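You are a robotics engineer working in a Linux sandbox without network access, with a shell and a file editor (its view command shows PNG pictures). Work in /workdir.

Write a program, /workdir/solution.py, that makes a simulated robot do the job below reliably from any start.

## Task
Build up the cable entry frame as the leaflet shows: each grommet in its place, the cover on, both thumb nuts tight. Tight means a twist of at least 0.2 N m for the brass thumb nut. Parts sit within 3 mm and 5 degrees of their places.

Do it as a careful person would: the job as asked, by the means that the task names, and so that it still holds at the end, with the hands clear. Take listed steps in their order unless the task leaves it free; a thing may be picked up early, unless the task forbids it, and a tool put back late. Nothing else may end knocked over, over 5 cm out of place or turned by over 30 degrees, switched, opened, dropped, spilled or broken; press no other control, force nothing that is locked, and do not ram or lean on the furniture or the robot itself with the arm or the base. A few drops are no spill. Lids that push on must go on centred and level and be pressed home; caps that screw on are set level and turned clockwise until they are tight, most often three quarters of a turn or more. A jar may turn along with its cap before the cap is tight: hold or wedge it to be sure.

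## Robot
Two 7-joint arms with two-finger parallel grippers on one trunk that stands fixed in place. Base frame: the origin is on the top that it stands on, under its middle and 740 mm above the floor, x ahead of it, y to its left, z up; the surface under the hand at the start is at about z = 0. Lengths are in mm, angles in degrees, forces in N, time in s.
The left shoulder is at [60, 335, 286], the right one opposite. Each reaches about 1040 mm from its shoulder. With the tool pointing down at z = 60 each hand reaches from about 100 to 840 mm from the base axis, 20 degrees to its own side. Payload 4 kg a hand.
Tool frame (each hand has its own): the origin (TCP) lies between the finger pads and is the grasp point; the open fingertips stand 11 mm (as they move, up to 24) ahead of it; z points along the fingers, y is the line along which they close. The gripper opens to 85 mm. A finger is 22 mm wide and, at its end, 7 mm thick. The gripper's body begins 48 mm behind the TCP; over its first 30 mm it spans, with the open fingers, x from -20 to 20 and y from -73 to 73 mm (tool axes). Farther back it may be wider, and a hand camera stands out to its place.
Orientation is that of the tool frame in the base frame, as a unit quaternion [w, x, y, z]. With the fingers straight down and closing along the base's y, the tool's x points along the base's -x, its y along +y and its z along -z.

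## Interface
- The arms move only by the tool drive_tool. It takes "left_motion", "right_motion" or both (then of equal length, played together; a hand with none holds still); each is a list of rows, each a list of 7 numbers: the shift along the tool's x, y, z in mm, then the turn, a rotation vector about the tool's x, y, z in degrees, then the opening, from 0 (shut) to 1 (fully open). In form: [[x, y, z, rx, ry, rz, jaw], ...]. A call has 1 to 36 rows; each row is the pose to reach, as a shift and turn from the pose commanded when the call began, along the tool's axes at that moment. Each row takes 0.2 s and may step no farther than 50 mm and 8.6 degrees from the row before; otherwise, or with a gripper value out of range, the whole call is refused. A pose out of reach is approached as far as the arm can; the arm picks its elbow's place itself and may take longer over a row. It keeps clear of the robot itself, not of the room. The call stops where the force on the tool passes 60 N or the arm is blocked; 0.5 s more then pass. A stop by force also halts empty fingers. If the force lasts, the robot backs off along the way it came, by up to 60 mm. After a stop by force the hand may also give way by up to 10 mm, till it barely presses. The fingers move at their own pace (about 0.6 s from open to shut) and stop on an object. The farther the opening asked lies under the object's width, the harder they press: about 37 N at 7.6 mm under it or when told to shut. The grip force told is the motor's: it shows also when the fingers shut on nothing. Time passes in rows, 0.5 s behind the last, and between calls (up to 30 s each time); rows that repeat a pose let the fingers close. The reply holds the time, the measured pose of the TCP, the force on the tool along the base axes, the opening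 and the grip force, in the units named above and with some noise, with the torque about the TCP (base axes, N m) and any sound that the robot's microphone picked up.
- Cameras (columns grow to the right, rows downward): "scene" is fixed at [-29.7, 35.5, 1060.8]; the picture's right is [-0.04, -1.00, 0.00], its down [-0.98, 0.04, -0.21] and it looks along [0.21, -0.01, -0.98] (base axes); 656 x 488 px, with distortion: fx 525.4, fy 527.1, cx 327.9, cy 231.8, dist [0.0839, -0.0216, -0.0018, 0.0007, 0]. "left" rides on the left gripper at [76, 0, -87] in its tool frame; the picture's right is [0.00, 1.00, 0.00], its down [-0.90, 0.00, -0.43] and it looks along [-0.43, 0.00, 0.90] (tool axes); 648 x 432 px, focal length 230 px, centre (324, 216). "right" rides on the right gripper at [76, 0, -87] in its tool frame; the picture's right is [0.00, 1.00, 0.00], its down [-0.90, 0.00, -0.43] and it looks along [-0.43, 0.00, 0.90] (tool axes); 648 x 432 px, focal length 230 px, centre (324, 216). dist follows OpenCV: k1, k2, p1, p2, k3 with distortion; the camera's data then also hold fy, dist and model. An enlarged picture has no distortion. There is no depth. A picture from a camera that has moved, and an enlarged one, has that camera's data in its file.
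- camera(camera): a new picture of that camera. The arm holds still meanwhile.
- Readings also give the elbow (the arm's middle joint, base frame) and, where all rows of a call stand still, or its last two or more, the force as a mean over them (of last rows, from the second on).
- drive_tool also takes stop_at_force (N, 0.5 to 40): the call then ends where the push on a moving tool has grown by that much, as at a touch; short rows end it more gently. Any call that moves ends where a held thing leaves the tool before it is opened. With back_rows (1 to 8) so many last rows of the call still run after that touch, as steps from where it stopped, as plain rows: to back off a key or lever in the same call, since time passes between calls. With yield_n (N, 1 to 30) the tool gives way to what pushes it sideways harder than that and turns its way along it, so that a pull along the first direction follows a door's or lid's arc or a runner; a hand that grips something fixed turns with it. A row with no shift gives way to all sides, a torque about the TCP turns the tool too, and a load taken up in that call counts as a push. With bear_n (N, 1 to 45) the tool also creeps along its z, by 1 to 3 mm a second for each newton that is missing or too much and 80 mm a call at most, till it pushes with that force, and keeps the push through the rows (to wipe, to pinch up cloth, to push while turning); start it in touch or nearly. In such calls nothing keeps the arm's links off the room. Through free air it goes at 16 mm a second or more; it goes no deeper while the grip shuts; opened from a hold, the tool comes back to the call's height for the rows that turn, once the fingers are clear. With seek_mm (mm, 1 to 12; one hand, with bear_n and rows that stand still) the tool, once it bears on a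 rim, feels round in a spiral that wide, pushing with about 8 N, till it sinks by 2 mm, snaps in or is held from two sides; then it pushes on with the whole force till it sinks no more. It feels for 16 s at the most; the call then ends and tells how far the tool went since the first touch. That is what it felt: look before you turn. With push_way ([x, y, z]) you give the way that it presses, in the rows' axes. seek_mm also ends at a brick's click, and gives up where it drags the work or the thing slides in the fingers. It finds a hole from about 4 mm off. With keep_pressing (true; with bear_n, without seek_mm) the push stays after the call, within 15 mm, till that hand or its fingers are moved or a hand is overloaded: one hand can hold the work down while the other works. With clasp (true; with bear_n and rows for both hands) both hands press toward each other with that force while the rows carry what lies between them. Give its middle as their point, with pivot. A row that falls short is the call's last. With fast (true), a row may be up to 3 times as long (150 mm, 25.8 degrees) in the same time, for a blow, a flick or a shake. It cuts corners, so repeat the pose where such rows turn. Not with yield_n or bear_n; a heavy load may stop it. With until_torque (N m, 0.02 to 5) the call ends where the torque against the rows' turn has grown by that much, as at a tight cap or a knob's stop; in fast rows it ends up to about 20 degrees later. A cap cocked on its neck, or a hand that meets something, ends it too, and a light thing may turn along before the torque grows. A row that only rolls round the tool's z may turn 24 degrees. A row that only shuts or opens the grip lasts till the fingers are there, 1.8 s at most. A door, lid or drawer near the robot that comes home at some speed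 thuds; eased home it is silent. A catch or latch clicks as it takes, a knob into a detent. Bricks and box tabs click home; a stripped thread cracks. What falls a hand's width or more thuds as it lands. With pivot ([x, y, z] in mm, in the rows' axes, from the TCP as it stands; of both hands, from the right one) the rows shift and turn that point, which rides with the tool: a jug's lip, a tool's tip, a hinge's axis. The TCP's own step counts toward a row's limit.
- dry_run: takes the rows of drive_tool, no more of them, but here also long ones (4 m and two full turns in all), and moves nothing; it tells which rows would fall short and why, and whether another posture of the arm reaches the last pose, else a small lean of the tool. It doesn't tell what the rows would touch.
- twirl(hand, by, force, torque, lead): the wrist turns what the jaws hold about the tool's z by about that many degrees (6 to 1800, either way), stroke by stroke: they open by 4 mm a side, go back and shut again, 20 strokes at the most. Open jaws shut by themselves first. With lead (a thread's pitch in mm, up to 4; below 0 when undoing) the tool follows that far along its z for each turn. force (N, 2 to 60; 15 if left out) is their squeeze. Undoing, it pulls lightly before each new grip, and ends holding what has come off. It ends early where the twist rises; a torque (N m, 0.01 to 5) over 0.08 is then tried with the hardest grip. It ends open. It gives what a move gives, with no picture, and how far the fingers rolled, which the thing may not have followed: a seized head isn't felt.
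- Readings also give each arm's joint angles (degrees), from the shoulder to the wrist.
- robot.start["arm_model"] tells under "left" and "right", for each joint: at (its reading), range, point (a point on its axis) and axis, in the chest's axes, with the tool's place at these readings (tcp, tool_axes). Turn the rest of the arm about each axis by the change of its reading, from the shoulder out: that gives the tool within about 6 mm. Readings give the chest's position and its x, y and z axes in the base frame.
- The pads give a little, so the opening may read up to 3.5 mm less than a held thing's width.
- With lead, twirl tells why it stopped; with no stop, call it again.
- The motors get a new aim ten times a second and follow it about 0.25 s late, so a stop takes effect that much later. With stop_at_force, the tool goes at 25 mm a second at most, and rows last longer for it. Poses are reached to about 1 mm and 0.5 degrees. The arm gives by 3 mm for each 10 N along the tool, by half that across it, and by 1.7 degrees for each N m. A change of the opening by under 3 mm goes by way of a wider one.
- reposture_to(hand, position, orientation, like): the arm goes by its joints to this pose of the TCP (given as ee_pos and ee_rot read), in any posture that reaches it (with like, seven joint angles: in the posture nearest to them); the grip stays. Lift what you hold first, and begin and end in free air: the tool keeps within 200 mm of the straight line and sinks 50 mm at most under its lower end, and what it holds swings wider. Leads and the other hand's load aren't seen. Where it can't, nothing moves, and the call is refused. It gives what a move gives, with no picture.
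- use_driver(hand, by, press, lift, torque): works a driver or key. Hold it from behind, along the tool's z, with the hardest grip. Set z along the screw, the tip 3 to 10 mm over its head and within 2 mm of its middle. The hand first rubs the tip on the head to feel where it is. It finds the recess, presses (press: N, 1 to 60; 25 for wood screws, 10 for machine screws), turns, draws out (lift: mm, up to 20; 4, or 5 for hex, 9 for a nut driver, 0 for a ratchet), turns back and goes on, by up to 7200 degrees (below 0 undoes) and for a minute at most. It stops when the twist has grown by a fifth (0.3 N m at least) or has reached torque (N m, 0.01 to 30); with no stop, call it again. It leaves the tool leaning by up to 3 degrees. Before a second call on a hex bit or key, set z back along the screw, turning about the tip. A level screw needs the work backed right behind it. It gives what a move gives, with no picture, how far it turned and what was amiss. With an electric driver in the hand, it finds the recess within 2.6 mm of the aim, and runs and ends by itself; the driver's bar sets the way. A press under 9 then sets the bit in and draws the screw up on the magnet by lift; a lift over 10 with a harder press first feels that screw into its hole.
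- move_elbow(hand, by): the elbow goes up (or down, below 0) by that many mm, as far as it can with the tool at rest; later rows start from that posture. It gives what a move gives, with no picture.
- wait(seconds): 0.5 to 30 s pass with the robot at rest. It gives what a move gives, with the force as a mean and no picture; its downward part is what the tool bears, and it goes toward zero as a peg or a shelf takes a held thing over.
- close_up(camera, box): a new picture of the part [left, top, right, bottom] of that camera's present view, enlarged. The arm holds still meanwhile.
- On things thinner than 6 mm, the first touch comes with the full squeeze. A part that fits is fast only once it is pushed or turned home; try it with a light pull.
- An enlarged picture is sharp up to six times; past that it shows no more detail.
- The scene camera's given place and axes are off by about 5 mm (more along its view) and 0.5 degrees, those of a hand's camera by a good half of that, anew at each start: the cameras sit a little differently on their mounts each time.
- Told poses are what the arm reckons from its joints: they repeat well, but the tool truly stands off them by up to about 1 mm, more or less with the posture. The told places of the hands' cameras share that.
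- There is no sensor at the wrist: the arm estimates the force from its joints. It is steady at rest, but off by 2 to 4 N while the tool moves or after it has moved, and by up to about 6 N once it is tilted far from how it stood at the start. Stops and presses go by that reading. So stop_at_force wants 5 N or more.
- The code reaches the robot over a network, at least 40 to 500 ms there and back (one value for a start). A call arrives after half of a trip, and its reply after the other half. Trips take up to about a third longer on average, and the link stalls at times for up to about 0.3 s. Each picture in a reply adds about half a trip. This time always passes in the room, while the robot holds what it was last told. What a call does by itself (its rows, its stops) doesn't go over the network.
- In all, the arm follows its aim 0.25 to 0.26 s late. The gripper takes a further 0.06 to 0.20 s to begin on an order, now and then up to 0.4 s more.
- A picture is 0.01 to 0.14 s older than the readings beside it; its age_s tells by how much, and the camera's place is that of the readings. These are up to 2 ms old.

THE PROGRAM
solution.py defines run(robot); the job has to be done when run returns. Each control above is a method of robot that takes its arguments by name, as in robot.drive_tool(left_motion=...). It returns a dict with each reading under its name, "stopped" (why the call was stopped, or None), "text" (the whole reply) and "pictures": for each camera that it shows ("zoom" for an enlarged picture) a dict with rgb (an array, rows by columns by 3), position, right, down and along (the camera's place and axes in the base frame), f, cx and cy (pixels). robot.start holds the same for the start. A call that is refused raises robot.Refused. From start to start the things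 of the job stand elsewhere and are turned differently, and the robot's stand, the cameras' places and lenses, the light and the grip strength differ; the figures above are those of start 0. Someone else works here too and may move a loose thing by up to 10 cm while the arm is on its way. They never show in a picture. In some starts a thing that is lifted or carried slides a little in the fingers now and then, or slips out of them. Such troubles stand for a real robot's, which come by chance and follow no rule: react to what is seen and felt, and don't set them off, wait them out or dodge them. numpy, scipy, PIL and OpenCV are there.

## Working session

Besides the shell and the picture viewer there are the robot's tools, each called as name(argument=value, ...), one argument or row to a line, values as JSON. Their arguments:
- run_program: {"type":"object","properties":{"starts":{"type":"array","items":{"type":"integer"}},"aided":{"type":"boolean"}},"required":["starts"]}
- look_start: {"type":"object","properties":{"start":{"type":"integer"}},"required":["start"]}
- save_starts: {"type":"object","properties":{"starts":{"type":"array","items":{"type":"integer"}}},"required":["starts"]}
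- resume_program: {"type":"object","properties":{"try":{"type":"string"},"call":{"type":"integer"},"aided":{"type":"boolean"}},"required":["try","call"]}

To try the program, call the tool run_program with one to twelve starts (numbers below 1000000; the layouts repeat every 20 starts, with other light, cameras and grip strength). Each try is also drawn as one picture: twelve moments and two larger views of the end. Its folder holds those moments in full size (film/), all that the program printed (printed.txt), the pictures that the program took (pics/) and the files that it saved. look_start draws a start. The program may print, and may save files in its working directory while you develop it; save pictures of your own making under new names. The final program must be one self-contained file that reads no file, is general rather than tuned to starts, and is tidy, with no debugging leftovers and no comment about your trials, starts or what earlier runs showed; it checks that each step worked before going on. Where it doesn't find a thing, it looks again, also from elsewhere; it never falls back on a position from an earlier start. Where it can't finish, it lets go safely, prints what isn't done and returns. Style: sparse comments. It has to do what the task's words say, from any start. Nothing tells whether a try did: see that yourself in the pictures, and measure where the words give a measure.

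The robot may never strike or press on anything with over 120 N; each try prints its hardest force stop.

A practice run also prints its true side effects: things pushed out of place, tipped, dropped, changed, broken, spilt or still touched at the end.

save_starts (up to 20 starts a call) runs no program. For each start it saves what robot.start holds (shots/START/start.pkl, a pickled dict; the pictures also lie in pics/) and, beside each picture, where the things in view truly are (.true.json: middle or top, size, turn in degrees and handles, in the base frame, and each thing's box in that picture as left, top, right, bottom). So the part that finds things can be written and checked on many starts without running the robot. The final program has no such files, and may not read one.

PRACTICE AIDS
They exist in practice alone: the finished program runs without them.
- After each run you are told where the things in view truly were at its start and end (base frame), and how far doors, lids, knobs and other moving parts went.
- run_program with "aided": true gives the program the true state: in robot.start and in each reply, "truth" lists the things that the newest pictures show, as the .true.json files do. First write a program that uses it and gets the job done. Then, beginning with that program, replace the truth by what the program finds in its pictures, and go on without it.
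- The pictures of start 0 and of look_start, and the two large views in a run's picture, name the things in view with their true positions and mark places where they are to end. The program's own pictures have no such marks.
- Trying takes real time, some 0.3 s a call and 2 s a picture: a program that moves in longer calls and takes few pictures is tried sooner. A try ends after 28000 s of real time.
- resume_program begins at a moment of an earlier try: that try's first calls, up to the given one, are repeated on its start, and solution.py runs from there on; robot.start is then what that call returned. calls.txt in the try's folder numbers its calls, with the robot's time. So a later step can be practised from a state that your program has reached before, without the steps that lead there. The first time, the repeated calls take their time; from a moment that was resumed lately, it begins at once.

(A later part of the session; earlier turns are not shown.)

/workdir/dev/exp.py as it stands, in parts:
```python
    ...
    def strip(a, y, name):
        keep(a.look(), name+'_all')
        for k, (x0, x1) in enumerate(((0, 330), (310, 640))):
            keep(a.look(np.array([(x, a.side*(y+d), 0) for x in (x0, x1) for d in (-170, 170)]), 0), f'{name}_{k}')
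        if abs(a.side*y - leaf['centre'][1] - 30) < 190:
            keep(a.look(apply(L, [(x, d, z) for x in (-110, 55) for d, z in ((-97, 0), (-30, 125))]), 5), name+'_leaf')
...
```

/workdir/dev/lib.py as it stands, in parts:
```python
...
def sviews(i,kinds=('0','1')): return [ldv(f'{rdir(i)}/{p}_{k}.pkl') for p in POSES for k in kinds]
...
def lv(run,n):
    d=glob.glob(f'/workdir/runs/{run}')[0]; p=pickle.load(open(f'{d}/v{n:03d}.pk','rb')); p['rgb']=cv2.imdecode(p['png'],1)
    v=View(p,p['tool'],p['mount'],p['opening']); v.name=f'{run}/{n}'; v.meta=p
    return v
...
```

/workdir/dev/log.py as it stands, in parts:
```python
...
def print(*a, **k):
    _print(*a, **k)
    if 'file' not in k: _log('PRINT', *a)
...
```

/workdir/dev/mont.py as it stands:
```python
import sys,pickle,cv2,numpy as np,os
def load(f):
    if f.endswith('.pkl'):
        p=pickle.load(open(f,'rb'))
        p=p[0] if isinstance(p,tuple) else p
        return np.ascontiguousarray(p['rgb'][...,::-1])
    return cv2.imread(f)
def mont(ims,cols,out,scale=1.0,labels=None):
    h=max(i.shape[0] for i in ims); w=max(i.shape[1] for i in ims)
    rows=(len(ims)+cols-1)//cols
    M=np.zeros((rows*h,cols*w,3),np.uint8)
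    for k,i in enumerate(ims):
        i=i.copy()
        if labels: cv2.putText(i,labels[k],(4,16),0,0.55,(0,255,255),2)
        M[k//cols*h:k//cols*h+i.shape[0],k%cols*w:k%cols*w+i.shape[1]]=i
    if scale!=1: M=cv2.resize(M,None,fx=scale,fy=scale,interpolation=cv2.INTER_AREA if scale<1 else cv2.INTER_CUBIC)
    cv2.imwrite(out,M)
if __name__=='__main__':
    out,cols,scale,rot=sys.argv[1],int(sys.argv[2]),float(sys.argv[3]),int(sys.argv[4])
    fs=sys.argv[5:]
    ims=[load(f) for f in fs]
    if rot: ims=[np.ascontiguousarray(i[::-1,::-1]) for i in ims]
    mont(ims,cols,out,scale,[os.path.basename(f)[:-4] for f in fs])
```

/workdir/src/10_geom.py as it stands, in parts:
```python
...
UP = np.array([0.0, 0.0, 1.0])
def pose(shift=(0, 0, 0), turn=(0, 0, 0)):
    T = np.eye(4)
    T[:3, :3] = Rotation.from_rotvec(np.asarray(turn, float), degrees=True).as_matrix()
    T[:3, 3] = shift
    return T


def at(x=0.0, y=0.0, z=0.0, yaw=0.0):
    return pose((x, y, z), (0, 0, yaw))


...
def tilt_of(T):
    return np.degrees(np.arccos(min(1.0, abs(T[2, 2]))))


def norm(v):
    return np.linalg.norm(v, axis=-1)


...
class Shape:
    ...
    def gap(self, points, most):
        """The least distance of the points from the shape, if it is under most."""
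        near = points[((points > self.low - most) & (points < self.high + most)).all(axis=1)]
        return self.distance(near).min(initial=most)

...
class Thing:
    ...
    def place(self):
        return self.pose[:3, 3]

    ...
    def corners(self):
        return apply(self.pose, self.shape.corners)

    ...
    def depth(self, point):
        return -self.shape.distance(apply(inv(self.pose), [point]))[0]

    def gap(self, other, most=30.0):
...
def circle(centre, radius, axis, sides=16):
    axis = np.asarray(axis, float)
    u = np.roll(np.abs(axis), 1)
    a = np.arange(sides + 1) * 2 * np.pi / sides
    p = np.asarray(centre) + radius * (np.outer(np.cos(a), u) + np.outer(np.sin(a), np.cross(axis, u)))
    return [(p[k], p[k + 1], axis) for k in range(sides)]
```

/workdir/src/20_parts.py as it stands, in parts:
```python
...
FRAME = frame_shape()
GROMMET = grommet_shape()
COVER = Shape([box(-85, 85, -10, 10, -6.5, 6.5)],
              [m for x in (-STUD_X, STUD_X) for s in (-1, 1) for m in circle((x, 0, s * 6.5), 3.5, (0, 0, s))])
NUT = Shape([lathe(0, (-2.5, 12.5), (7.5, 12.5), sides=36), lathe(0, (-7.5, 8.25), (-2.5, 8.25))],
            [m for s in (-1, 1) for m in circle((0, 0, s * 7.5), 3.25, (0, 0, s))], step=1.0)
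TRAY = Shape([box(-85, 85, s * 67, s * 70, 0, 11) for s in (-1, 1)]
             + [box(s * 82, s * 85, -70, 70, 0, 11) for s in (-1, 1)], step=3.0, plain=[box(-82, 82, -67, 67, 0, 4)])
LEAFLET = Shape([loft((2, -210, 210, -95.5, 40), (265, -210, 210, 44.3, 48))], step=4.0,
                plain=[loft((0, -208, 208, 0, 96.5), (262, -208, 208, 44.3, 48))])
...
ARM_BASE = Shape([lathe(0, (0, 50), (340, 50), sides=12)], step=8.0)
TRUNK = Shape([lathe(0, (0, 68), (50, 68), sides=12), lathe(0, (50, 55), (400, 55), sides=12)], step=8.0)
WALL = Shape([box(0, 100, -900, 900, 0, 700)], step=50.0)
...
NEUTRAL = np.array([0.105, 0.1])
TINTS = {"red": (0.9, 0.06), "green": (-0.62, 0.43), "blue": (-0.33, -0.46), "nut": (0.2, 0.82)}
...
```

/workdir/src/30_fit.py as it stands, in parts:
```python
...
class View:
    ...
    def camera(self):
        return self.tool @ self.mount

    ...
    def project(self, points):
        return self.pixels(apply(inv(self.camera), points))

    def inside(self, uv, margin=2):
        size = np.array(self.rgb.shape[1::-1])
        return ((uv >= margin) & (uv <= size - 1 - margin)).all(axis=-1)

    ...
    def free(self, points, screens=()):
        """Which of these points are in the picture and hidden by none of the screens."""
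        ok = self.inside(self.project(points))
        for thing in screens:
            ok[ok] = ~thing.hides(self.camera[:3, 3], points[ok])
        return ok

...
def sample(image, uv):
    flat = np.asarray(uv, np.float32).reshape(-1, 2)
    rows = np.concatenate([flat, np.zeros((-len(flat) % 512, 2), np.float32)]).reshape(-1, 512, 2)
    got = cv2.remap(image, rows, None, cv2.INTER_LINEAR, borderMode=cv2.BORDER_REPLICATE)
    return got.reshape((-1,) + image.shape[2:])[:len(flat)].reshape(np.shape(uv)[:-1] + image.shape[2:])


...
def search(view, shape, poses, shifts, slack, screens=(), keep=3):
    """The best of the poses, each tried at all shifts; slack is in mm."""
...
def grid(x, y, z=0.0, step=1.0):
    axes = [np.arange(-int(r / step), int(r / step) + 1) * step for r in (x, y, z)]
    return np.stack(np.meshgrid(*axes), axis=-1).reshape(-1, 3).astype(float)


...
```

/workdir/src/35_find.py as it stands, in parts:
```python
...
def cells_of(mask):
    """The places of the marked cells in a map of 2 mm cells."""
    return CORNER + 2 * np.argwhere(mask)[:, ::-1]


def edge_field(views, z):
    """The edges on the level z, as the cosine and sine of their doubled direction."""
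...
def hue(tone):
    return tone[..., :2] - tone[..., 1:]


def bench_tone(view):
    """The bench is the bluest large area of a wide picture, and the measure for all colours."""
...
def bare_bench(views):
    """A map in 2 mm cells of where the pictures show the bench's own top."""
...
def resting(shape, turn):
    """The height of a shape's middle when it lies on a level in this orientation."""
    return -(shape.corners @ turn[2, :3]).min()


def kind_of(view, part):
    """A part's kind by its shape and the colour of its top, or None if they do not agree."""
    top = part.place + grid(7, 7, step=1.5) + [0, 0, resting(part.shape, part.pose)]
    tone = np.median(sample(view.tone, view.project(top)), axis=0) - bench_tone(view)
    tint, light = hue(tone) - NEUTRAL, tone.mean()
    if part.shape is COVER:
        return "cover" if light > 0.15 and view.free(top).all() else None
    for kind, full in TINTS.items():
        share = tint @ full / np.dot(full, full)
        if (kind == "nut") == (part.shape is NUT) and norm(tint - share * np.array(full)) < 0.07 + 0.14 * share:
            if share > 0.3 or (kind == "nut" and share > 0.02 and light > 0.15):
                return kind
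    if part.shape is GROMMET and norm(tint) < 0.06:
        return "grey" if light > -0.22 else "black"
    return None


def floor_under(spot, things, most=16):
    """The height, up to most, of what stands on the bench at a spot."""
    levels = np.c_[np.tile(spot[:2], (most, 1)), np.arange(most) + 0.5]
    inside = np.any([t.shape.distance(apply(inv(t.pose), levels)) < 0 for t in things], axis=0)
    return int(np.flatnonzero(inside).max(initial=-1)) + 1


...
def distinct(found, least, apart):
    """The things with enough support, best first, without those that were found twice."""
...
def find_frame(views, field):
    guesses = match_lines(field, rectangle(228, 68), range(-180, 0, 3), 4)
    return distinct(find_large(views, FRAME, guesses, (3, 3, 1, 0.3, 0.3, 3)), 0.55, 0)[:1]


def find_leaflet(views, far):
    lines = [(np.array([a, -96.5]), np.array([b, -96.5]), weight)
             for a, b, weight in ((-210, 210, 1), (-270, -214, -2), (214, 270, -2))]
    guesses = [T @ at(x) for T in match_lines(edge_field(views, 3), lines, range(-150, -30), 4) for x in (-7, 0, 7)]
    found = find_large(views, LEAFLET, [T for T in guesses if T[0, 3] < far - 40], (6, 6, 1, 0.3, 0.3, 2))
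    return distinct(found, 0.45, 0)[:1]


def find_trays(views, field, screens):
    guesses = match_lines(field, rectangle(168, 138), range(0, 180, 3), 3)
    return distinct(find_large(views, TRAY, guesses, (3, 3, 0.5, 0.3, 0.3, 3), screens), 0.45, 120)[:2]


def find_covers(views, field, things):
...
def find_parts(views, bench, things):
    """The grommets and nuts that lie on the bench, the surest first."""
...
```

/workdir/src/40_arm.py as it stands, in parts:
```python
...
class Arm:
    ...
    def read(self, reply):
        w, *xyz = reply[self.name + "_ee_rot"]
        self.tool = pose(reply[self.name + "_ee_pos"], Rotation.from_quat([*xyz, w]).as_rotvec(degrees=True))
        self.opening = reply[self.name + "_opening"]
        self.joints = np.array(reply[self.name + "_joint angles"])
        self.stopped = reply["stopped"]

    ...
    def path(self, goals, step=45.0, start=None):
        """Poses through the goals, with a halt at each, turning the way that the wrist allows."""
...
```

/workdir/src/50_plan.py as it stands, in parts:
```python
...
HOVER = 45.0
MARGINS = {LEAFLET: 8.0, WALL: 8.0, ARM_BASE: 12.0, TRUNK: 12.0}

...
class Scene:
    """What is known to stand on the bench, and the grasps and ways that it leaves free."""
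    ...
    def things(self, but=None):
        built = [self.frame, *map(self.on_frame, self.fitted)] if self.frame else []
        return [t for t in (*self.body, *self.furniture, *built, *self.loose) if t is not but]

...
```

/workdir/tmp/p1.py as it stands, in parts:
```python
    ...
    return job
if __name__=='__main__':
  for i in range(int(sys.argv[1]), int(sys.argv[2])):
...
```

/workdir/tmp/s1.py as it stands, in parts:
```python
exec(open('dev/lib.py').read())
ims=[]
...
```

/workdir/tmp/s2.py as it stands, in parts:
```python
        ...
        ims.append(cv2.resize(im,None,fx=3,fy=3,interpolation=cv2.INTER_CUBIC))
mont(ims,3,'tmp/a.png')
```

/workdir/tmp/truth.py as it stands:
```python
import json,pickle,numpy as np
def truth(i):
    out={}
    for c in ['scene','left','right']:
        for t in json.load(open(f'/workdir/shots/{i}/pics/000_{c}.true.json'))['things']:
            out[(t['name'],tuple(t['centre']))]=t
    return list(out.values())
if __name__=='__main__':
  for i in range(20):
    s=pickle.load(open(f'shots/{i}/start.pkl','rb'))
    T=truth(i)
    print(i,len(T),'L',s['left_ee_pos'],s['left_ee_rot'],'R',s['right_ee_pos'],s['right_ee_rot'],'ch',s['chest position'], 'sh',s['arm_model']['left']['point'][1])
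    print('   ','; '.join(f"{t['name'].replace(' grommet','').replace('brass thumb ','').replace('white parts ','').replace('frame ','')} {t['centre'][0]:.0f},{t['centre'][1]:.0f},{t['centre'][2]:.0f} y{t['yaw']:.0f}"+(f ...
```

```bash
cd /workdir; cat > tmp/e1.py <<'E'
exec(open('dev/lib.py').read())
import time,re
class FakeArm:
    def __init__(s,side): s.shoulder=np.array([60,335*side,286.])
def first_survey(run):
    ns=[]; on=False
    for l in open(f'runs/{run}/log.txt'):
        if '> survey' in l: on=True
        elif '= survey' in l: break
        elif on and ' look ' in l: ns.append(int(l.split('look')[1].split()[0]))
    return [lv(run,n) for n in ns]
def survey(views):
    sc=Scene([FakeArm(1),FakeArm(-1)])
    bench=bare_bench(views); far, field = cells_of(bench)[:, 0].max() - 35, edge_field(views, 9)
    sc.frame=find_frame(views,field)[0]; sc.leaflet=find_leaflet(views,far)[0]
    sc.furniture=[sc.leaflet,Thing(WALL, at(max(far, sc.leaflet.corners[:, 0].max())))]
    sc.furniture+=find_trays(views,field,sc.things())
    sc.loose+=find_covers(views,field,sc.things()); sc.loose+=find_parts(views,bench,sc.things()); sc.bench=bench
    return sc
if __name__=='__main__':
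  for r in sys.argv[1:]:
    i=int(r.split('start')[-1]); t0=time.process_time()
    vs=first_survey(r) if 'start' in r else sviews(i)
    sc=survey(vs)
    T=[t for t in truth(i%20) if any(k in t['name'] for k in('grommet','thumb nut','cover'))]
    used=set(); out=[]; errs=[]; sup=[]
    for t in T:
        m=[p for p in sc.loose if norm(p.place[:2]-t['centre'][:2])<12]
        if not m: out.append('MISS '+t['name']); continue
        p=m[0]; used.add(id(p)); errs.append(norm(p.place-t['centre'])); sup.append(p.support)
        if p.kind not in t['name']: out.append(f'KIND {p.kind} for '+t['name'])
        if tilt_of(p.pose)>20 or p.pose[2,2]<0: out.append(f'TILT {p.kind}')
    out+=[f'EXTRA {p.kind} {p.support:.2f} {p.place}' for p in sc.loose if id(p) not in used]
    print(r,len(T),'maxerr %.1f minsup %.2f trays %d cpu %.0f'%(max(errs),min(sup),len(sc.furniture)-2,time.process_time()-t0),out,flush=True)
E
export OMP_NUM_THREADS=1 OPENBLAS_NUM_THREADS=1
python tmp/e1.py $(cd runs; ls -d 013* 012*) > tmp/o1.txt 2>&1 &
python tmp/e1.py $(seq 0 19) > tmp/o2.txt 2>&1; wait; cat tmp/o1.txt tmp/o2.txt
```

```text
012_start0 13 maxerr 1.3 minsup 0.55 trays 2 cpu 27 ['EXTRA nut 0.53 [ 266.99 -110.99   23.55]', 'EXTRA nut 0.45 [-63.19 531.95  12.91]']
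012_start12 13 maxerr 2.7 minsup 0.61 trays 2 cpu 23 ['EXTRA nut 0.67 [210.43 358.58  16.51]']
012_start3 13 maxerr 2.8 minsup 0.58 trays 2 cpu 24 ['EXTRA green 0.51 [553.88 303.79  11.55]', 'EXTRA nut 0.46 [533.46 144.37  12.52]', 'EXTRA nut 0.46 [-63.72 492.16  12.32]']
012_start7 13 maxerr 2.7 minsup 0.60 trays 2 cpu 22 []
013_start24 13 maxerr 3.0 minsup 0.55 trays 2 cpu 28 ['EXTRA nut 0.56 [461.68 304.9   21.48]', 'EXTRA black 0.44 [ 102.19 -302.71   11.55]']
013_start25 13 maxerr 3.8 minsup 0.56 trays 2 cpu 24 ['EXTRA nut 0.62 [313.34 237.43  16.51]', 'EXTRA green 0.44 [536.87 305.5   11.78]', 'EXTRA nut 0.44 [-70.29 520.29   7.29]']
013_start27 13 maxerr 2.0 minsup 0.57 trays 2 cpu 24 ['EXTRA green 0.47 [500.87 303.64  11.9 ]']
013_start29 13 maxerr 2.2 minsup 0.59 trays 2 cpu 32 ['EXTRA nut 0.43 [209.2  357.18  16.47]']
013_start30 13 maxerr 2.0 minsup 0.59 trays 2 cpu 27 []
013_start31 13 maxerr 1.4 minsup 0.53 trays 2 cpu 23 ['EXTRA nut 0.50 [-66.85 567.51   7.68]', 'EXTRA green 0.44 [534.4  582.36  12.02]']
013_start32 13 maxerr 3.2 minsup 0.55 trays 2 cpu 26 ['EXTRA nut 0.48 [209.68 358.54  16.42]', 'EXTRA green 0.43 [487.11 387.32  11.56]']
013_start34 13 maxerr 3.6 minsup 0.61 trays 2 cpu 32 ['EXTRA nut 0.63 [ 317.94 -430.26   16.4 ]', 'EXTRA nut 0.57 [219.11 498.83  12.31]']
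013_start36 13 maxerr 1.8 minsup 0.58 trays 2 cpu 27 ['EXTRA grey 0.56 [267.75 289.02  16.6 ]', 'EXTRA grey 0.42 [161.82 305.42  16.53]']
013_start37 13 maxerr 2.1 minsup 0.56 trays 2 cpu 30 []
013_start38 13 maxerr 2.5 minsup 0.54 trays 2 cpu 29 ['TILT red', 'EXTRA nut 0.43 [-62.12 287.73   7.43]']
013_start39 13 maxerr 2.5 minsup 0.59 trays 2 cpu 25 ['EXTRA nut 0.59 [-67.05 286.78   7.92]', 'EXTRA nut 0.52 [239.31 239.72  17.6 ]', 'EXTRA green 0.44 [541.82 310.91  11.32]', 'EXTRA grey 0.43 [258.45 241.34  16.74]']
0 13 maxerr 1.5 minsup 0.58 trays 2 cpu 26 ['EXTRA grey 0.42 [ 262.92 -116.1    21.08]']
1 13 maxerr 1.5 minsup 0.59 trays 2 cpu 23 ['TILT green', 'EXTRA green 0.43 [614.08 351.03  11.47]', 'EXTRA nut 0.42 [ 487.06 -416.36   12.49]']
2 13 maxerr 1.8 minsup 0.60 trays 2 cpu 23 []
3 13 maxerr 3.0 minsup 0.59 trays 2 cpu 26 ['TILT red', 'EXTRA green 0.52 [543.87 318.17  11.51]', 'EXTRA black 0.42 [ 101.62 -300.54   11.51]']
4 13 maxerr 1.9 minsup 0.61 trays 2 cpu 22 ['EXTRA green 0.44 [535.99 452.29  11.53]', 'EXTRA green 0.42 [517.28 577.49  11.58]']
5 13 maxerr 4.5 minsup 0.59 trays 2 cpu 31 ['EXTRA nut 0.59 [314.15 237.84  16.56]', 'EXTRA nut 0.52 [ 250.03 -367.36   12.41]', 'EXTRA nut 0.46 [-67.02 281.43  12.54]']
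6 13 maxerr 2.3 minsup 0.55 trays 2 cpu 28 ['TILT red', 'EXTRA nut 0.44 [212.28 357.14  23.64]', 'EXTRA grey 0.42 [203.57 204.25  15.62]']
7 13 maxerr 2.6 minsup 0.61 trays 2 cpu 23 ['EXTRA green 0.50 [501.82 305.06  11.46]']
8 13 maxerr 1.9 minsup 0.57 trays 2 cpu 26 ['EXTRA nut 0.47 [-67.11 507.93   7.8 ]', 'EXTRA green 0.43 [530.96 542.98  11.77]', 'EXTRA black 0.42 [ 709.83 -547.8    11.35]']
9 13 maxerr 1.9 minsup 0.58 trays 2 cpu 33 ['EXTRA nut 0.51 [ 317.06 -115.6    23.51]', 'EXTRA blue 0.46 [ 123.7  -314.17   11.46]', 'EXTRA green 0.45 [479.53 544.15  11.47]']
10 13 maxerr 2.8 minsup 0.60 trays 2 cpu 24 ['EXTRA green 0.45 [479.66 591.    11.7 ]', 'EXTRA green 0.42 [470.73 567.9   12.39]']
11 13 maxerr 1.4 minsup 0.55 trays 2 cpu 25 []
12 13 maxerr 6.7 minsup 0.59 trays 2 cpu 29 ['KIND nut for grey grommet', 'TILT nut']
13 13 maxerr 4.6 minsup 0.62 trays 2 cpu 29 ['TILT grey', 'EXTRA nut 0.51 [270.82 275.18  10.57]', 'EXTRA nut 0.50 [-66.66 531.41   7.75]', 'EXTRA nut 0.47 [369.87 -74.8   17.52]', 'EXTRA green 0.43 [532.16 594.12   9.92]']
14 13 maxerr 3.9 minsup 0.65 trays 2 cpu 34 ['EXTRA grey 0.55 [280.81  -3.94  17.04]', 'EXTRA nut 0.48 [ 316.23 -431.6    16.63]', 'EXTRA grey 0.45 [364.65   5.4   20.49]', 'EXTRA green 0.42 [484.27 273.58  11.37]']
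15 13 maxerr 2.0 minsup 0.56 trays 2 cpu 25 []
16 13 maxerr 10.1 minsup 0.58 trays 2 cpu 26 ['KIND nut for grey grommet', 'TILT nut', 'EXTRA grey 0.56 [267.71 291.91  15.71]', 'EXTRA green 0.44 [493.69 462.79  10.24]', 'EXTRA grey 0.43 [162.62 291.49  16.38]']
17 13 maxerr 1.4 minsup 0.56 trays 2 cpu 26 ['EXTRA nut 0.52 [375.42 208.07  16.51]', 'EXTRA nut 0.50 [-65.05 268.69   7.96]', 'EXTRA green 0.44 [533.94 255.25  11.69]', 'EXTRA grey 0.43 [ 254.23 -263.46   15.66]', 'EXTRA grey 0.42 [300.04  -2.55  18.02]']
18 13 maxerr 2.5 minsup 0.56 trays 2 cpu 26 ['TILT red']
19 13 maxerr 2.2 minsup 0.61 trays 2 cpu 27 ['EXTRA nut 0.49 [-64.88 475.02  12.67]', 'EXTRA nut 0.47 [-67.   288.57   7.73]', 'EXTRA nut 0.46 [234.67 549.21  12.56]', 'EXTRA green 0.42 [595.74 413.09  10.01]']
```

```bash
cd /workdir; cat > tmp/e2.py <<'E'
import sys; A=sys.argv[1:]; sys.argv=sys.argv[:1]
exec(open('tmp/e1.py').read())
os.makedirs('tmp/cand',exist_ok=True)
for r in A:
    i=int(r.split('start')[-1]); vs=first_survey(r) if 'start' in r else sviews(i)
    C=[]
    def kind_of(view,part,f=globals().get('_k') or kind_of):
        globals()['_k']=f
        if part.shape is not COVER: C.append((vs.index(view),part))
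        return f(view,part)
    sc=survey(vs)
    pickle.dump(dict(c=[(k,'nut' if p.shape is NUT else 'g',p.support,p.pose,p.kind) for k,p in C],things=[({FRAME:'FRAME',TRAY:'TRAY',LEAFLET:'LEAFLET',COVER:'COVER',WALL:'WALL',TRUNK:'TRUNK',ARM_BASE:'ARM_BASE'}[t.shape],t.pose) for t in sc.things() if t.shape not in(NUT,GROMMET)],bench=sc.bench),open(f'tmp/cand/{r}.pk','wb'))
E
export OMP_NUM_THREADS=1 OPENBLAS_NUM_THREADS=1
python tmp/e2.py $(cd runs; ls -d 013* 012*) 0 1 > tmp/o1.txt 2>&1 &
python tmp/e2.py $(seq 2 19) > tmp/o2.txt 2>&1; wait; cat tmp/o1.txt tmp/o2.txt; ls tmp/cand | wc -l
```

```text
36
```

```bash
cd /workdir; cat > tmp/e3.py <<'E'
import sys; A=sys.argv[1:]; sys.argv=sys.argv[:1]
exec(open('tmp/e1.py').read())
def load(r):
    i=int(r.split('start')[-1]); vs=first_survey(r) if 'start' in r else sviews(i)
    d=pickle.load(open(f'tmp/cand/{r}.pk','rb'))
    T=[t for t in truth(i%20) if any(k in t['name'] for k in('grommet','thumb nut'))]
    out=[]
    for k,sh,s,P,kind in d['c']:
        p=Thing(NUT if sh=='nut' else GROMMET,P,kind,s)
        m=[t for t in T if norm(p.place[:2]-t['centre'][:2])<7 and (('nut' in t['name'])==(sh=='nut'))]
        out.append((vs[k],p,m[0] if m else None))
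    return out,T,d
RUNS=[os.path.basename(f)[:-3] for f in sorted(glob.glob('tmp/cand/*.pk'))]
def crop(v,p,label):
    uv=v.project(p.place); s=v.f/norm(p.place-v.camera[:3,3]); R=int(30*s)
    im=cv2.getRectSubPix(v.rgb,(2*R,2*R),(float(uv[0]),float(uv[1])))[...,::-1]; im=np.ascontiguousarray(cv2.resize(im,(110,110),interpolation=cv2.INTER_CUBIC))
    h=cv2.convexHull(((v.project(p.corners)-uv)*55/R+55).astype(np.int32)); 
    for q in h[::3,0]: cv2.circle(im,tuple(map(int,q)),0,(255,0,255),-1)
    cv2.putText(im,label,(2,10),0,.36,(0,0,255),1); return im
if __name__=='__main__':
    F=[];Tn=[]
    for r in RUNS:
        c,T,d=load(r)
        for v,p,t in c:
            if p.kind and p.support>0.5 and not t: F.append(crop(v,p,f'{r[-2:]} {p.kind} {p.support:.2f}'))
        n=[(v,p) for v,p,t in c if t and p.shape is NUT]
        n.sort(key=lambda a:-a[1].support)
        for v,p in n[:1]: Tn.append(crop(v,p,f'{r[-2:]} {p.kind} {p.support:.2f}'))
    print(len(F))
    mont(F[:72]+Tn,12,'tmp/a.png')
E
python tmp/e3.py
```

```text
40
```

View /workdir/tmp/a.png

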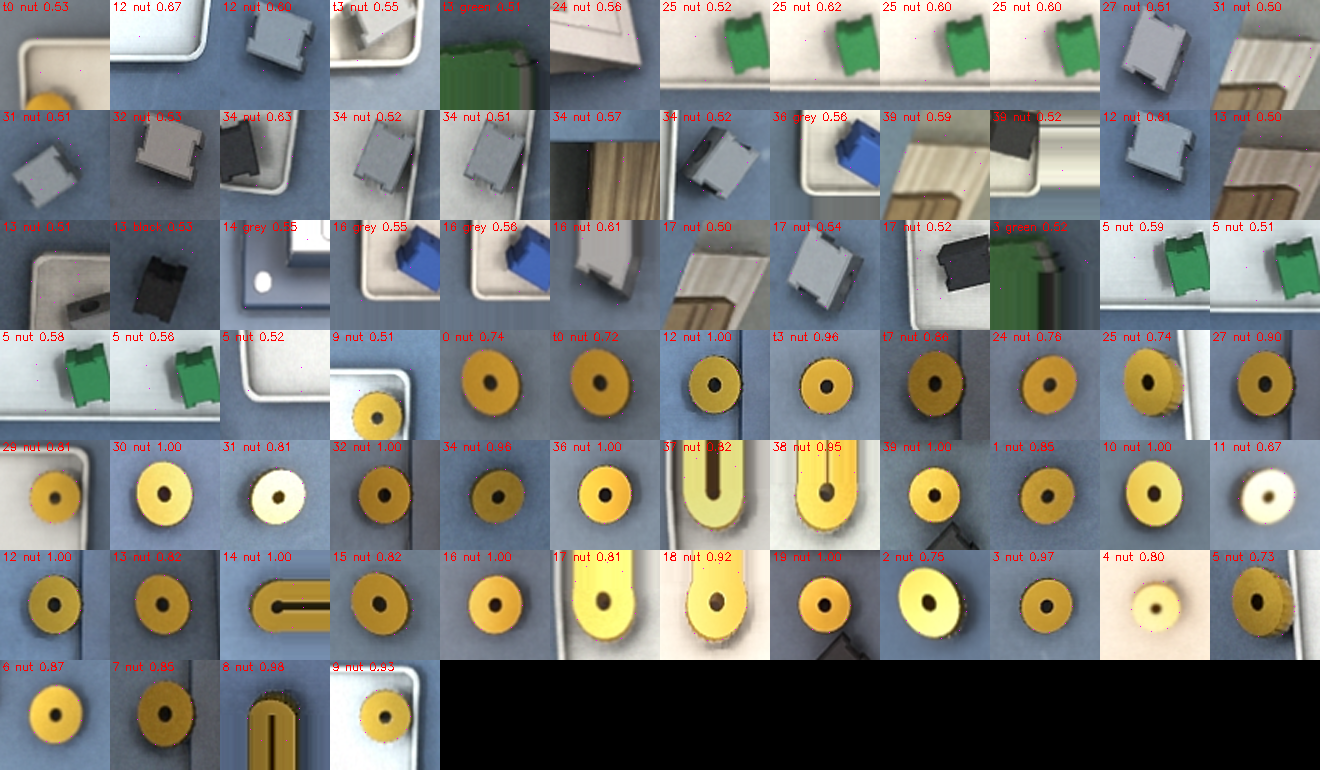

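```bash
cd /workdir; cat > tmp/e4.py <<'E'
exec(open('tmp/e3.py').read().split("if __name__")[0])
from collections import defaultdict
R=defaultdict(list)
for r in RUNS:
    c,T,d=load(r); bt={}
    for v,p,t in c:
        if p.support<0.42: continue
        top = p.place + grid(7, 7, step=1.5) + [0, 0, resting(p.shape, p.pose)]
        if id(v) not in bt: bt[id(v)]=bench_tone(v)
        tones=sample(v.tone, v.project(top))- bt[id(v)]
        tone=np.median(tones,axis=0); tint,light=hue(tone)-NEUTRAL,tone.mean()
        hole=light-tones[norm(top[:,:2]-p.place[:2])<2.3].mean(axis=1).min()
        ins=v.inside(v.project(p.corners)).mean()
        key=(t['name'].split()[0] if t else 'false-'+str(p.kind))
        full=np.array(TINTS.get({'brass':'nut'}.get(key,key.replace('false-','')),(1,1))); share=tint@full/(full@full)
        R[key].append((p.support,light,*tint,share,norm(tint-share*full)-0.14*share,hole,ins,tilt_of(p.pose)))
np.set_printoptions(precision=2,suppress=True)
for k,a in sorted(R.items()):
    a=np.array(a); print(k,len(a),'   sup light t0 t1 share resid hole inside tilt')
    for q in (0,3,50,97,100): print('   ',q,np.percentile(a,q,axis=0))
a=np.array(R['brass']); print(a[a[:,4]<0.35])
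a=np.array(R['false-nut']); print(a[(a[:,4]>0.3)|(a[:,6]>0.15)])
E
python tmp/e4.py
```

```text
black 203    sup light t0 t1 share resid hole inside tilt
    0 [ 0.43 -0.72 -0.02 -0.03 -0.02 -0.   -0.    0.5   0.11]
    3 [ 0.46 -0.68 -0.01 -0.02 -0.02 -0.    0.    0.54  0.2 ]
    50 [ 0.68 -0.53  0.   -0.    0.    0.01  0.01  1.    0.88]
    97 [ 0.79 -0.42  0.03  0.02  0.02  0.02  0.03  1.   89.85]
    100 [ 0.85 -0.39  0.03  0.02  0.02  0.02  0.04  1.   89.97]
blue 135    sup light t0 t1 share resid hole inside tilt
    0 [ 0.43 -0.31 -0.36 -0.49  0.74 -0.15 -0.    0.33  0.04]
    3 [ 0.57 -0.27 -0.35 -0.49  0.95 -0.14  0.    0.5   0.16]
    50 [ 0.68 -0.14 -0.33 -0.46  1.   -0.13  0.01  1.    0.91]
    97 [ 0.76 -0.05 -0.29 -0.43  1.05 -0.11  0.02  1.    2.9 ]
    100 [ 0.82 -0.03 -0.29 -0.29  1.06 -0.02  0.03  1.   88.42]
brass 154    sup light t0 t1 share resid hole inside tilt
    0 [ 0.42 -0.71 -0.07  0.03  0.04 -0.14 -0.01  0.35  0.12]
    3 [ 0.51 -0.5  -0.    0.08  0.11 -0.14  0.25  0.51  0.27]
    50 [ 0.78  0.07  0.2   0.82  1.   -0.11  1.18  1.    1.58]
    97 [ 1.    0.51  0.24  0.87  1.06  0.03  1.55  1.   37.48]
    100 [ 1.    0.59  0.25  0.87  1.07  0.08  1.69  1.   89.84]
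false-None 1106    sup light t0 t1 share resid hole inside tilt
    0 [ 0.42 -1.13 -0.65 -0.49 -0.42 -0.01 -0.62  0.17  0.01]
    3 [ 0.42 -0.66 -0.62 -0.47 -0.4   0.   -0.04  0.5   0.18]
    50 [ 0.48 -0.23 -0.08  0.   -0.01  0.04  0.04  1.    1.49]
    97 [ 0.65  0.28  0.89  0.69  0.49  0.75  0.59  1.   89.85]
    100 [ 0.73  0.67  0.95  0.88  0.54  0.79  1.63  1.   90.  ]
false-black 8    sup light t0 t1 share resid hole inside tilt
    0 [ 0.42 -1.23 -0.05 -0.03 -0.03  0.    0.01  0.25  0.26]
    3 [ 0.42 -1.13 -0.05 -0.03 -0.03  0.    0.01  0.35  0.3 ]
    50 [ 0.45 -0.59 -0.01 -0.02 -0.02  0.01  0.06  1.    1.35]
    97 [ 0.52 -0.29  0.   -0.    0.    0.03  0.2   1.    2.58]
    100 [ 0.53 -0.28  0.    0.    0.    0.03  0.21  1.    2.75]
false-blue 1    sup light t0 t1 share resid hole inside tilt
    0 [ 0.46 -0.71 -0.13 -0.12  0.31 -0.01  0.04  0.35  0.12]
    3 [ 0.46 -0.71 -0.13 -0.12  0.31 -0.01  0.04  0.35  0.12]
    50 [ 0.46 -0.71 -0.13 -0.12  0.31 -0.01  0.04  0.35  0.12]
    97 [ 0.46 -0.71 -0.13 -0.12  0.31 -0.01  0.04  0.35  0.12]
    100 [ 0.46 -0.71 -0.13 -0.12  0.31 -0.01  0.04  0.35  0.12]
false-green 29    sup light t0 t1 share resid hole inside tilt
    0 [ 0.42 -0.47 -0.62  0.27  0.45 -0.14 -0.02  0.48  0.34]
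    3 [ 0.42 -0.47 -0.62  0.3   0.49 -0.14 -0.01  0.51  0.52]
    50 [ 0.44 -0.34 -0.39  0.43  0.74  0.03  0.02  1.    1.8 ]
    97 [ 0.51 -0.15 -0.25  0.45  1.01  0.04  0.12  1.   88.62]
    100 [ 0.52 -0.11 -0.23  0.45  1.01  0.04  0.16  1.   89.65]
false-grey 16    sup light t0 t1 share resid hole inside tilt
    0 [ 0.42 -0.22 -0.03 -0.06 -0.04  0.   -0.02  0.52  0.53]
    3 [ 0.42 -0.18 -0.02 -0.06 -0.04  0.   -0.01  0.61  0.58]
    50 [0.43 0.22 0.01 0.04 0.03 0.01 0.05 1.   1.83]
    97 [ 0.56  0.37  0.03  0.05  0.04  0.03  0.71  1.   89.56]
    100 [ 0.56  0.39  0.03  0.05  0.04  0.03  1.05  1.   89.91]
false-nut 70    sup light t0 t1 share resid hole inside tilt
    0 [ 0.42 -0.31 -0.01  0.02  0.02 -0.01 -0.03  0.2   0.11]
    3 [ 0.42 -0.12 -0.    0.02  0.02 -0.01 -0.02  0.84  0.2 ]
    50 [ 0.49  0.31  0.03  0.06  0.08  0.01  0.02  1.   86.49]
    97 [ 0.61  0.53  0.14  0.23  0.3   0.03  0.26  1.   89.69]
    100 [ 0.67  0.67  0.15  0.27  0.35  0.04  0.85  1.   89.87]
false-red 1    sup light t0 t1 share resid hole inside tilt
    0 [ 0.44 -0.65  0.84  0.05  0.94 -0.12  0.02  1.    0.82]
    3 [ 0.44 -0.65  0.84  0.05  0.94 -0.12  0.02  1.    0.82]
    50 [ 0.44 -0.65  0.84  0.05  0.94 -0.12  0.02  1.    0.82]
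    97 [ 0.44 -0.65  0.84  0.05  0.94 -0.12  0.02  1.    0.82]
    100 [ 0.44 -0.65  0.84  0.05  0.94 -0.12  0.02  1.    0.82]
green 100    sup light t0 t1 share resid hole inside tilt
    0 [ 0.42 -0.32 -0.65  0.1   0.31 -0.14 -0.    0.31  0.03]
    3 [ 0.44 -0.3  -0.64  0.38  0.91 -0.14  0.    0.5   0.1 ]
    50 [ 0.67 -0.22 -0.62  0.43  1.   -0.13  0.01  1.    0.83]
    97 [ 0.79 -0.11 -0.57  0.46  1.05 -0.11  0.02  1.   89.31]
    100 [ 0.84 -0.07 -0.22  0.47  1.05 -0.    0.2   1.   89.7 ]
grey 199    sup light t0 t1 share resid hole inside tilt
    0 [ 0.42 -0.02 -0.03 -0.01 -0.02 -0.   -0.    0.25  0.04]
    3 [ 0.49  0.08 -0.02 -0.01 -0.01  0.    0.    0.5   0.12]
    50 [ 0.65  0.21 -0.    0.01  0.    0.01  0.    1.    0.86]
    97 [0.73 0.33 0.02 0.03 0.02 0.02 0.02 1.   5.08]
    100 [ 0.78  0.36  0.02  0.04  0.03  0.02  0.02  1.   89.95]
red 153    sup light t0 t1 share resid hole inside tilt
    0 [ 0.42 -0.44  0.63  0.04  0.7  -0.14 -0.    0.46  0.04]
    3 [ 0.47 -0.41  0.74  0.05  0.82 -0.14 -0.    0.72  0.15]
    50 [ 0.65 -0.24  0.89  0.06  0.99 -0.13  0.01  1.    0.84]
    97 [ 0.75 -0.12  0.94  0.08  1.05 -0.11  0.03  1.   86.59]
    100 [ 0.77 -0.08  1.    0.1   1.11 -0.1   0.05  1.   89.86]
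[[ 0.83  0.47  0.08  0.08  0.11  0.05  1.26  1.    0.94]
 [ 0.67  0.58 -0.01  0.04  0.04  0.01  1.31  1.    3.24]
 [ 0.69  0.47  0.01  0.11  0.12 -0.    1.37  1.    2.54]
 [ 0.81  0.43  0.03  0.16  0.2  -0.02  1.35  1.    1.53]
 [ 0.8   0.54  0.02  0.03  0.05  0.01  1.34  1.    1.13]
 [ 0.82  0.37  0.    0.12  0.14  0.01  1.22  1.    0.36]
 [ 0.64  0.45  0.02  0.23  0.27  0.    1.09  0.45  1.03]
 [ 0.67  0.42 -0.    0.1   0.12  0.01  1.21  1.    2.48]
 [ 0.86  0.49  0.08  0.07  0.11  0.05  1.27  1.    0.66]
 [ 0.71  0.5   0.02  0.09  0.11 -0.01  1.41  1.    2.02]
 [ 0.83  0.44 -0.04  0.12  0.13  0.05  1.23  1.    0.48]
 [ 0.72  0.59  0.04  0.13  0.16 -0.02  1.36  1.    1.9 ]
 [ 0.68  0.28 -0.07  0.16  0.16  0.08  1.15  1.    2.17]
 [ 0.83  0.41  0.02  0.13  0.15 -0.01  1.38  1.    0.85]
 [ 0.69  0.44  0.07  0.06  0.08  0.04  1.25  1.    2.4 ]]
[[ 0.44 -0.16  0.15  0.23  0.31  0.04  0.1   1.    1.04]
 [ 0.53  0.28  0.    0.02  0.02 -0.    0.16  1.   88.46]
 [ 0.57 -0.31  0.15  0.24  0.32  0.04 -0.01  1.   89.33]
 [ 0.47  0.33  0.01  0.05  0.06 -0.01  0.16  1.   89.61]
 [ 0.42  0.44  0.03  0.06  0.08  0.    0.15  1.   89.7 ]
 [ 0.43  0.5   0.04  0.08  0.1   0.    0.85  0.83  0.62]
 [ 0.61  0.28  0.    0.02  0.03  0.    0.67  0.83 86.74]
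 [ 0.46 -0.14  0.14  0.27  0.35  0.03  0.26  1.   83.55]
 [ 0.51  0.24  0.07  0.16  0.2   0.    0.2   1.   85.53]]
```

```bash
cd /workdir; python - <<'E'
import glob,re,numpy as np
S=[]
for f in sorted(glob.glob('runs/01[23]_*/log.txt')):
    cur=[]
    for l in open(f):
        if 'recognise' in l: cur.append(float(re.search(r'recognise \((-?[\d.]+)',l).group(1)))
        elif '= look_again' in l or 'not where' in l:
            if cur: S.append((max(cur),f[5:16],l[13:90].strip()))
            cur=[]
        elif ' look ' in l: cur=[]
S.sort()
for s in S[:22]: print(s)
print(len(S),np.percentile([s[0] for s in S],[10,25,50]))
E
python - <<'E'
f='/workdir/src/35_find.py'
s=open(f).read()
i=s.index('def kind_of('); j=s.index('def floor_under(')
s=s[:i]+'''def kind_of(view, part):
    """A part's kind by its shape and the colour of its top, or None if they do not agree."""
    square = grid(7, 7, step=1.5)
    top = part.place + square + resting(part.shape, part.pose) * UP
    tones = sample(view.tone, view.project(top)) - bench_tone(view)
    tone = np.median(tones, axis=0)
    tint, light = hue(tone) - NEUTRAL, tone.mean()
    if part.shape is COVER:
        return "cover" if light > 0.15 and view.free(top).all() else None
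    # Glare takes the colour out of brass, but leaves the nut's hole dark.
    glare = part.shape is NUT and light > 0.15 and tones[norm(square) < 2.3].mean(axis=1).min() < light - 0.8
    for kind, full in TINTS.items():
        share = tint @ full / np.dot(full, full)
        if (kind == "nut") == (part.shape is NUT) and norm(tint - share * np.array(full)) < 0.09 + 0.12 * share:
            if share > 0.5 or glare:
                return kind
    if part.shape is GROMMET and norm(tint) < 0.06:
        return "grey" if light > -0.22 else "black"
    return None


'''+s[j:]
open(f,'w').write(s)
E
cat > tmp/e5.py <<'E'
exec(open('tmp/e3.py').read().split("if __name__")[0])
for r in RUNS:
    c,T,d=load(r); found=[]
    for v,p,t in c:
        p.kind=kind_of(v,p)
        if p.kind: found.append((p.support,p))
    L=distinct(found,0.42,18); used=set(); out=[]
    for t in T:
        m=[p for p in L if norm(p.place[:2]-t['centre'][:2])<12]
        if not m: out.append('MISS '+t['name']); continue
        p=m[0]; used.add(id(p))
        if p.kind not in t['name']: out.append(f'KIND {p.kind} for '+t['name'])
        if tilt_of(p.pose)>20 or p.pose[2,2]<0: out.append(f'TILT {p.kind} {p.support:.2f}')
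    out+=[f'{p.kind} {p.support:.2f}' for p in L if id(p) not in used]
    if out: print(r,out)
E
python tmp/e5.py
```

```text
(0.0, '013_start27', 'PRINT Looking again: the nut is not where it was seen')
(0.0, '013_start34', 'PRINT Looking again: the grey grommet is not where it was seen')
(0.01, '013_start38', 'PRINT Looking again: the grey grommet is not where it was seen')
(0.02, '013_start29', 'PRINT Looking again: the red grommet is not where it was seen')
(0.03, '012_start0/', 'PRINT Looking again: the blue grommet is not where it was seen')
(0.04, '013_start24', 'PRINT Looking again: the grey grommet is not where it was seen')
(0.09, '013_start36', 'PRINT Looking again: the nut is not where it was seen')
(0.29, '013_start37', 'PRINT Looking again: the nut is not where it was seen')
(0.3, '013_start37', 'PRINT Looking again: the nut is not where it was seen')
(0.31, '013_start37', 'PRINT Looking again: the nut is not where it was seen')
(0.33, '013_start37', 'PRINT Looking again: the nut is not where it was seen')
(0.34, '013_start37', 'PRINT Looking again: the nut is not where it was seen')
(0.37, '013_start37', 'PRINT Looking again: the nut is not where it was seen')
(0.42, '013_start25', 'PRINT Looking again: the nut is not where it was seen')
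(0.47, '013_start34', 'PRINT Looking again: the nut is not where it was seen')
(0.47, '013_start37', 'PRINT Looking again: the nut is not where it was seen')
(0.55, '013_start25', '= look_again <nut [550.1 100.1  12.4] yaw-14.1 z[-0.0, 1.0, 0.0] s1.00>')
(0.6, '013_start25', '= look_again <nut [537.5 101.2   9. ] yaw-0.0 z[-0.15, -0.15, 0.98] s1.00>')
(0.67, '013_start36', '= look_again <nut [ 358.1 -107.7    8.6] yaw0.9 z[-0.01, 0.19, 0.98] s1.00>')
(0.71, '013_start36', '= look_again <nut [300.5  27.2   7.1] yaw-0.1 z[0.02, 0.01, -1.0] s1.00>')
(0.74, '013_start36', '= look_again <nut [301.2 -19.1   5.4] yaw-0.3 z[0.03, 0.01, 1.0] s1.00>')
(0.74, '013_start36', '= look_again <nut [317.2 -37.7   7.2] yaw0.3 z[-0.01, -0.0, -1.0] s1.00>')
369 [0.81 0.9  0.93]
0 ['grey 0.42']
012_start3 ['green 0.51']
013_start24 ['black 0.44']
013_start25 ['green 0.44']
013_start27 ['green 0.47']
013_start31 ['green 0.44']
013_start32 ['green 0.43']
013_start34 ['grey 0.47']
013_start36 ['grey 0.56', 'grey 0.42']
013_start38 ['TILT red 0.54']
013_start39 ['green 0.44', 'grey 0.43']
1 ['TILT green 0.60', 'green 0.43']
10 ['green 0.45']
13 ['TILT grey 0.63', 'green 0.43', 'grey 0.42']
14 ['grey 0.55', 'grey 0.45', 'green 0.42']
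16 ['grey 0.56', 'green 0.44', 'grey 0.43']
17 ['green 0.44', 'grey 0.43', 'grey 0.42']
18 ['TILT red 0.56']
19 ['green 0.42']
3 ['TILT red 0.59', 'green 0.52', 'black 0.42']
4 ['green 0.44', 'green 0.42']
6 ['TILT red 0.57', 'grey 0.42']
7 ['green 0.50']
8 ['green 0.43', 'black 0.42']
9 ['green 0.45']
```

```bash
cd /workdir; cat > tmp/e6.py <<'E'
exec(open('tmp/e3.py').read().split("if __name__")[0])
A=[];B=[]
for r in RUNS:
    c,T,d=load(r); th=[Thing(globals()[n],P) for n,P in d['things']]
    for v,p,t in c:
        p.kind=kind_of(v,p)
        if p.kind and p.support>0.42 and all(x.depth(p.place)<-4 for x in th):
            g=min(x.gap(p) for x in th)
            (A if t else B).append((round(g,1),round(p.support,2),p.kind,r[-7:]))
print(sorted(A)[:14]); print([b[:3] for b in sorted(B)])
E
python tmp/e6.py
```

```text
[(np.float64(-2.0), np.float64(0.55), 'black', '19'), (np.float64(-1.8), np.float64(0.42), 'grey', 'start34'), (np.float64(-1.7), np.float64(0.56), 'grey', '14'), (np.float64(-1.5), np.float64(0.43), 'nut', '5'), (np.float64(-1.5), np.float64(0.54), 'nut', '0'), (np.float64(-1.5), np.float64(0.55), 'nut', '_start0'), (np.float64(-1.5), np.float64(0.65), 'black', 'start39'), (np.float64(-1.5), np.float64(0.7), 'black', 'start39'), (np.float64(-1.4), np.float64(0.68), 'black', 'start39'), (np.float64(-1.3), np.float64(0.68), 'black', '19'), (np.float64(-1.3), np.float64(0.69), 'nut', 'start37'), (np.float64(-1.3), np.float64(0.7), 'black', '19'), (np.float64(-1.2), np.float64(0.45), 'green', '5'), (np.float64(-1.2), np.float64(0.47), 'green', '5')]
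[(np.float64(-7.2), np.float64(0.42), 'black'), (np.float64(-6.0), np.float64(0.44), 'black'), (np.float64(-5.0), np.float64(0.55), 'grey'), (np.float64(-4.6), np.float64(0.42), 'black'), (np.float64(-3.9), np.float64(0.42), 'grey'), (np.float64(-1.5), np.float64(0.42), 'grey'), (np.float64(-1.4), np.float64(0.42), 'grey'), (np.float64(-1.4), np.float64(0.42), 'grey'), (np.float64(-1.4), np.float64(0.43), 'grey'), (np.float64(-0.9), np.float64(0.43), 'nut'), (np.float64(-0.9), np.float64(0.45), 'grey'), (np.float64(-0.8), np.float64(0.42), 'grey'), (np.float64(-0.7), np.float64(0.47), 'grey'), (np.float64(-0.7), np.float64(0.56), 'grey'), (np.float64(-0.6), np.float64(0.46), 'green'), (np.float64(-0.6), np.float64(0.46), 'green'), (np.float64(-0.5), np.float64(0.42), 'green'), (np.float64(-0.5), np.float64(0.43), 'green'), (np.float64(-0.5), np.float64(0.47), 'green'), (np.float64(-0.4), np.float64(0.55), 'grey'), (np.float64(-0.2), np.float64(0.47), 'green'), (np.float64(-0.2), np.float64(0.47), 'grey'), (np.float64(-0.2), np.float64(0.56), 'grey'), (np.float64(-0.0), np.float64(0.43), 'grey'), (np.float64(0.1), np.float64(0.43), 'grey'), (np.float64(7.6), np.float64(0.44), 'red'), (np.float64(10.9), np.float64(0.42), 'grey'), (np.float64(22.8), np.float64(0.43), 'nut'), (np.float64(28.3), np.float64(0.46), 'black'), (np.float64(29.8), np.float64(0.45), 'black'), (30.0, np.float64(0.42), 'green'), (30.0, np.float64(0.42), 'green'), (30.0, np.float64(0.42), 'green'), (30.0, np.float64(0.42), 'green'), (30.0, np.float64(0.43), 'green'), (30.0, np.float64(0.43), 'green'), (30.0, np.float64(0.43), 'green'), (30.0, np.float64(0.43), 'green'), (30.0, np.float64(0.44), 'black'), (30.0, np.float64(0.44), 'green'), (30.0, np.float64(0.44), 'green'), (30.0, np.float64(0.44), 'green'),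 (30.0, np.float64(0.44), 'green'), (30.0, np.float64(0.44), 'green'), (30.0, np.float64(0.44), 'green'), (30.0, np.float64(0.44), 'green'), (30.0, np.float64(0.45), 'green'), (30.0, np.float64(0.45), 'green'), (30.0, np.float64(0.47), 'green'), (30.0, np.float64(0.49), 'black'), (30.0, np.float64(0.49), 'green'), (30.0, np.float64(0.5), 'green'), (30.0, np.float64(0.51), 'green'), (30.0, np.float64(0.52), 'green'), (30.0, np.float64(0.53), 'black')]
```

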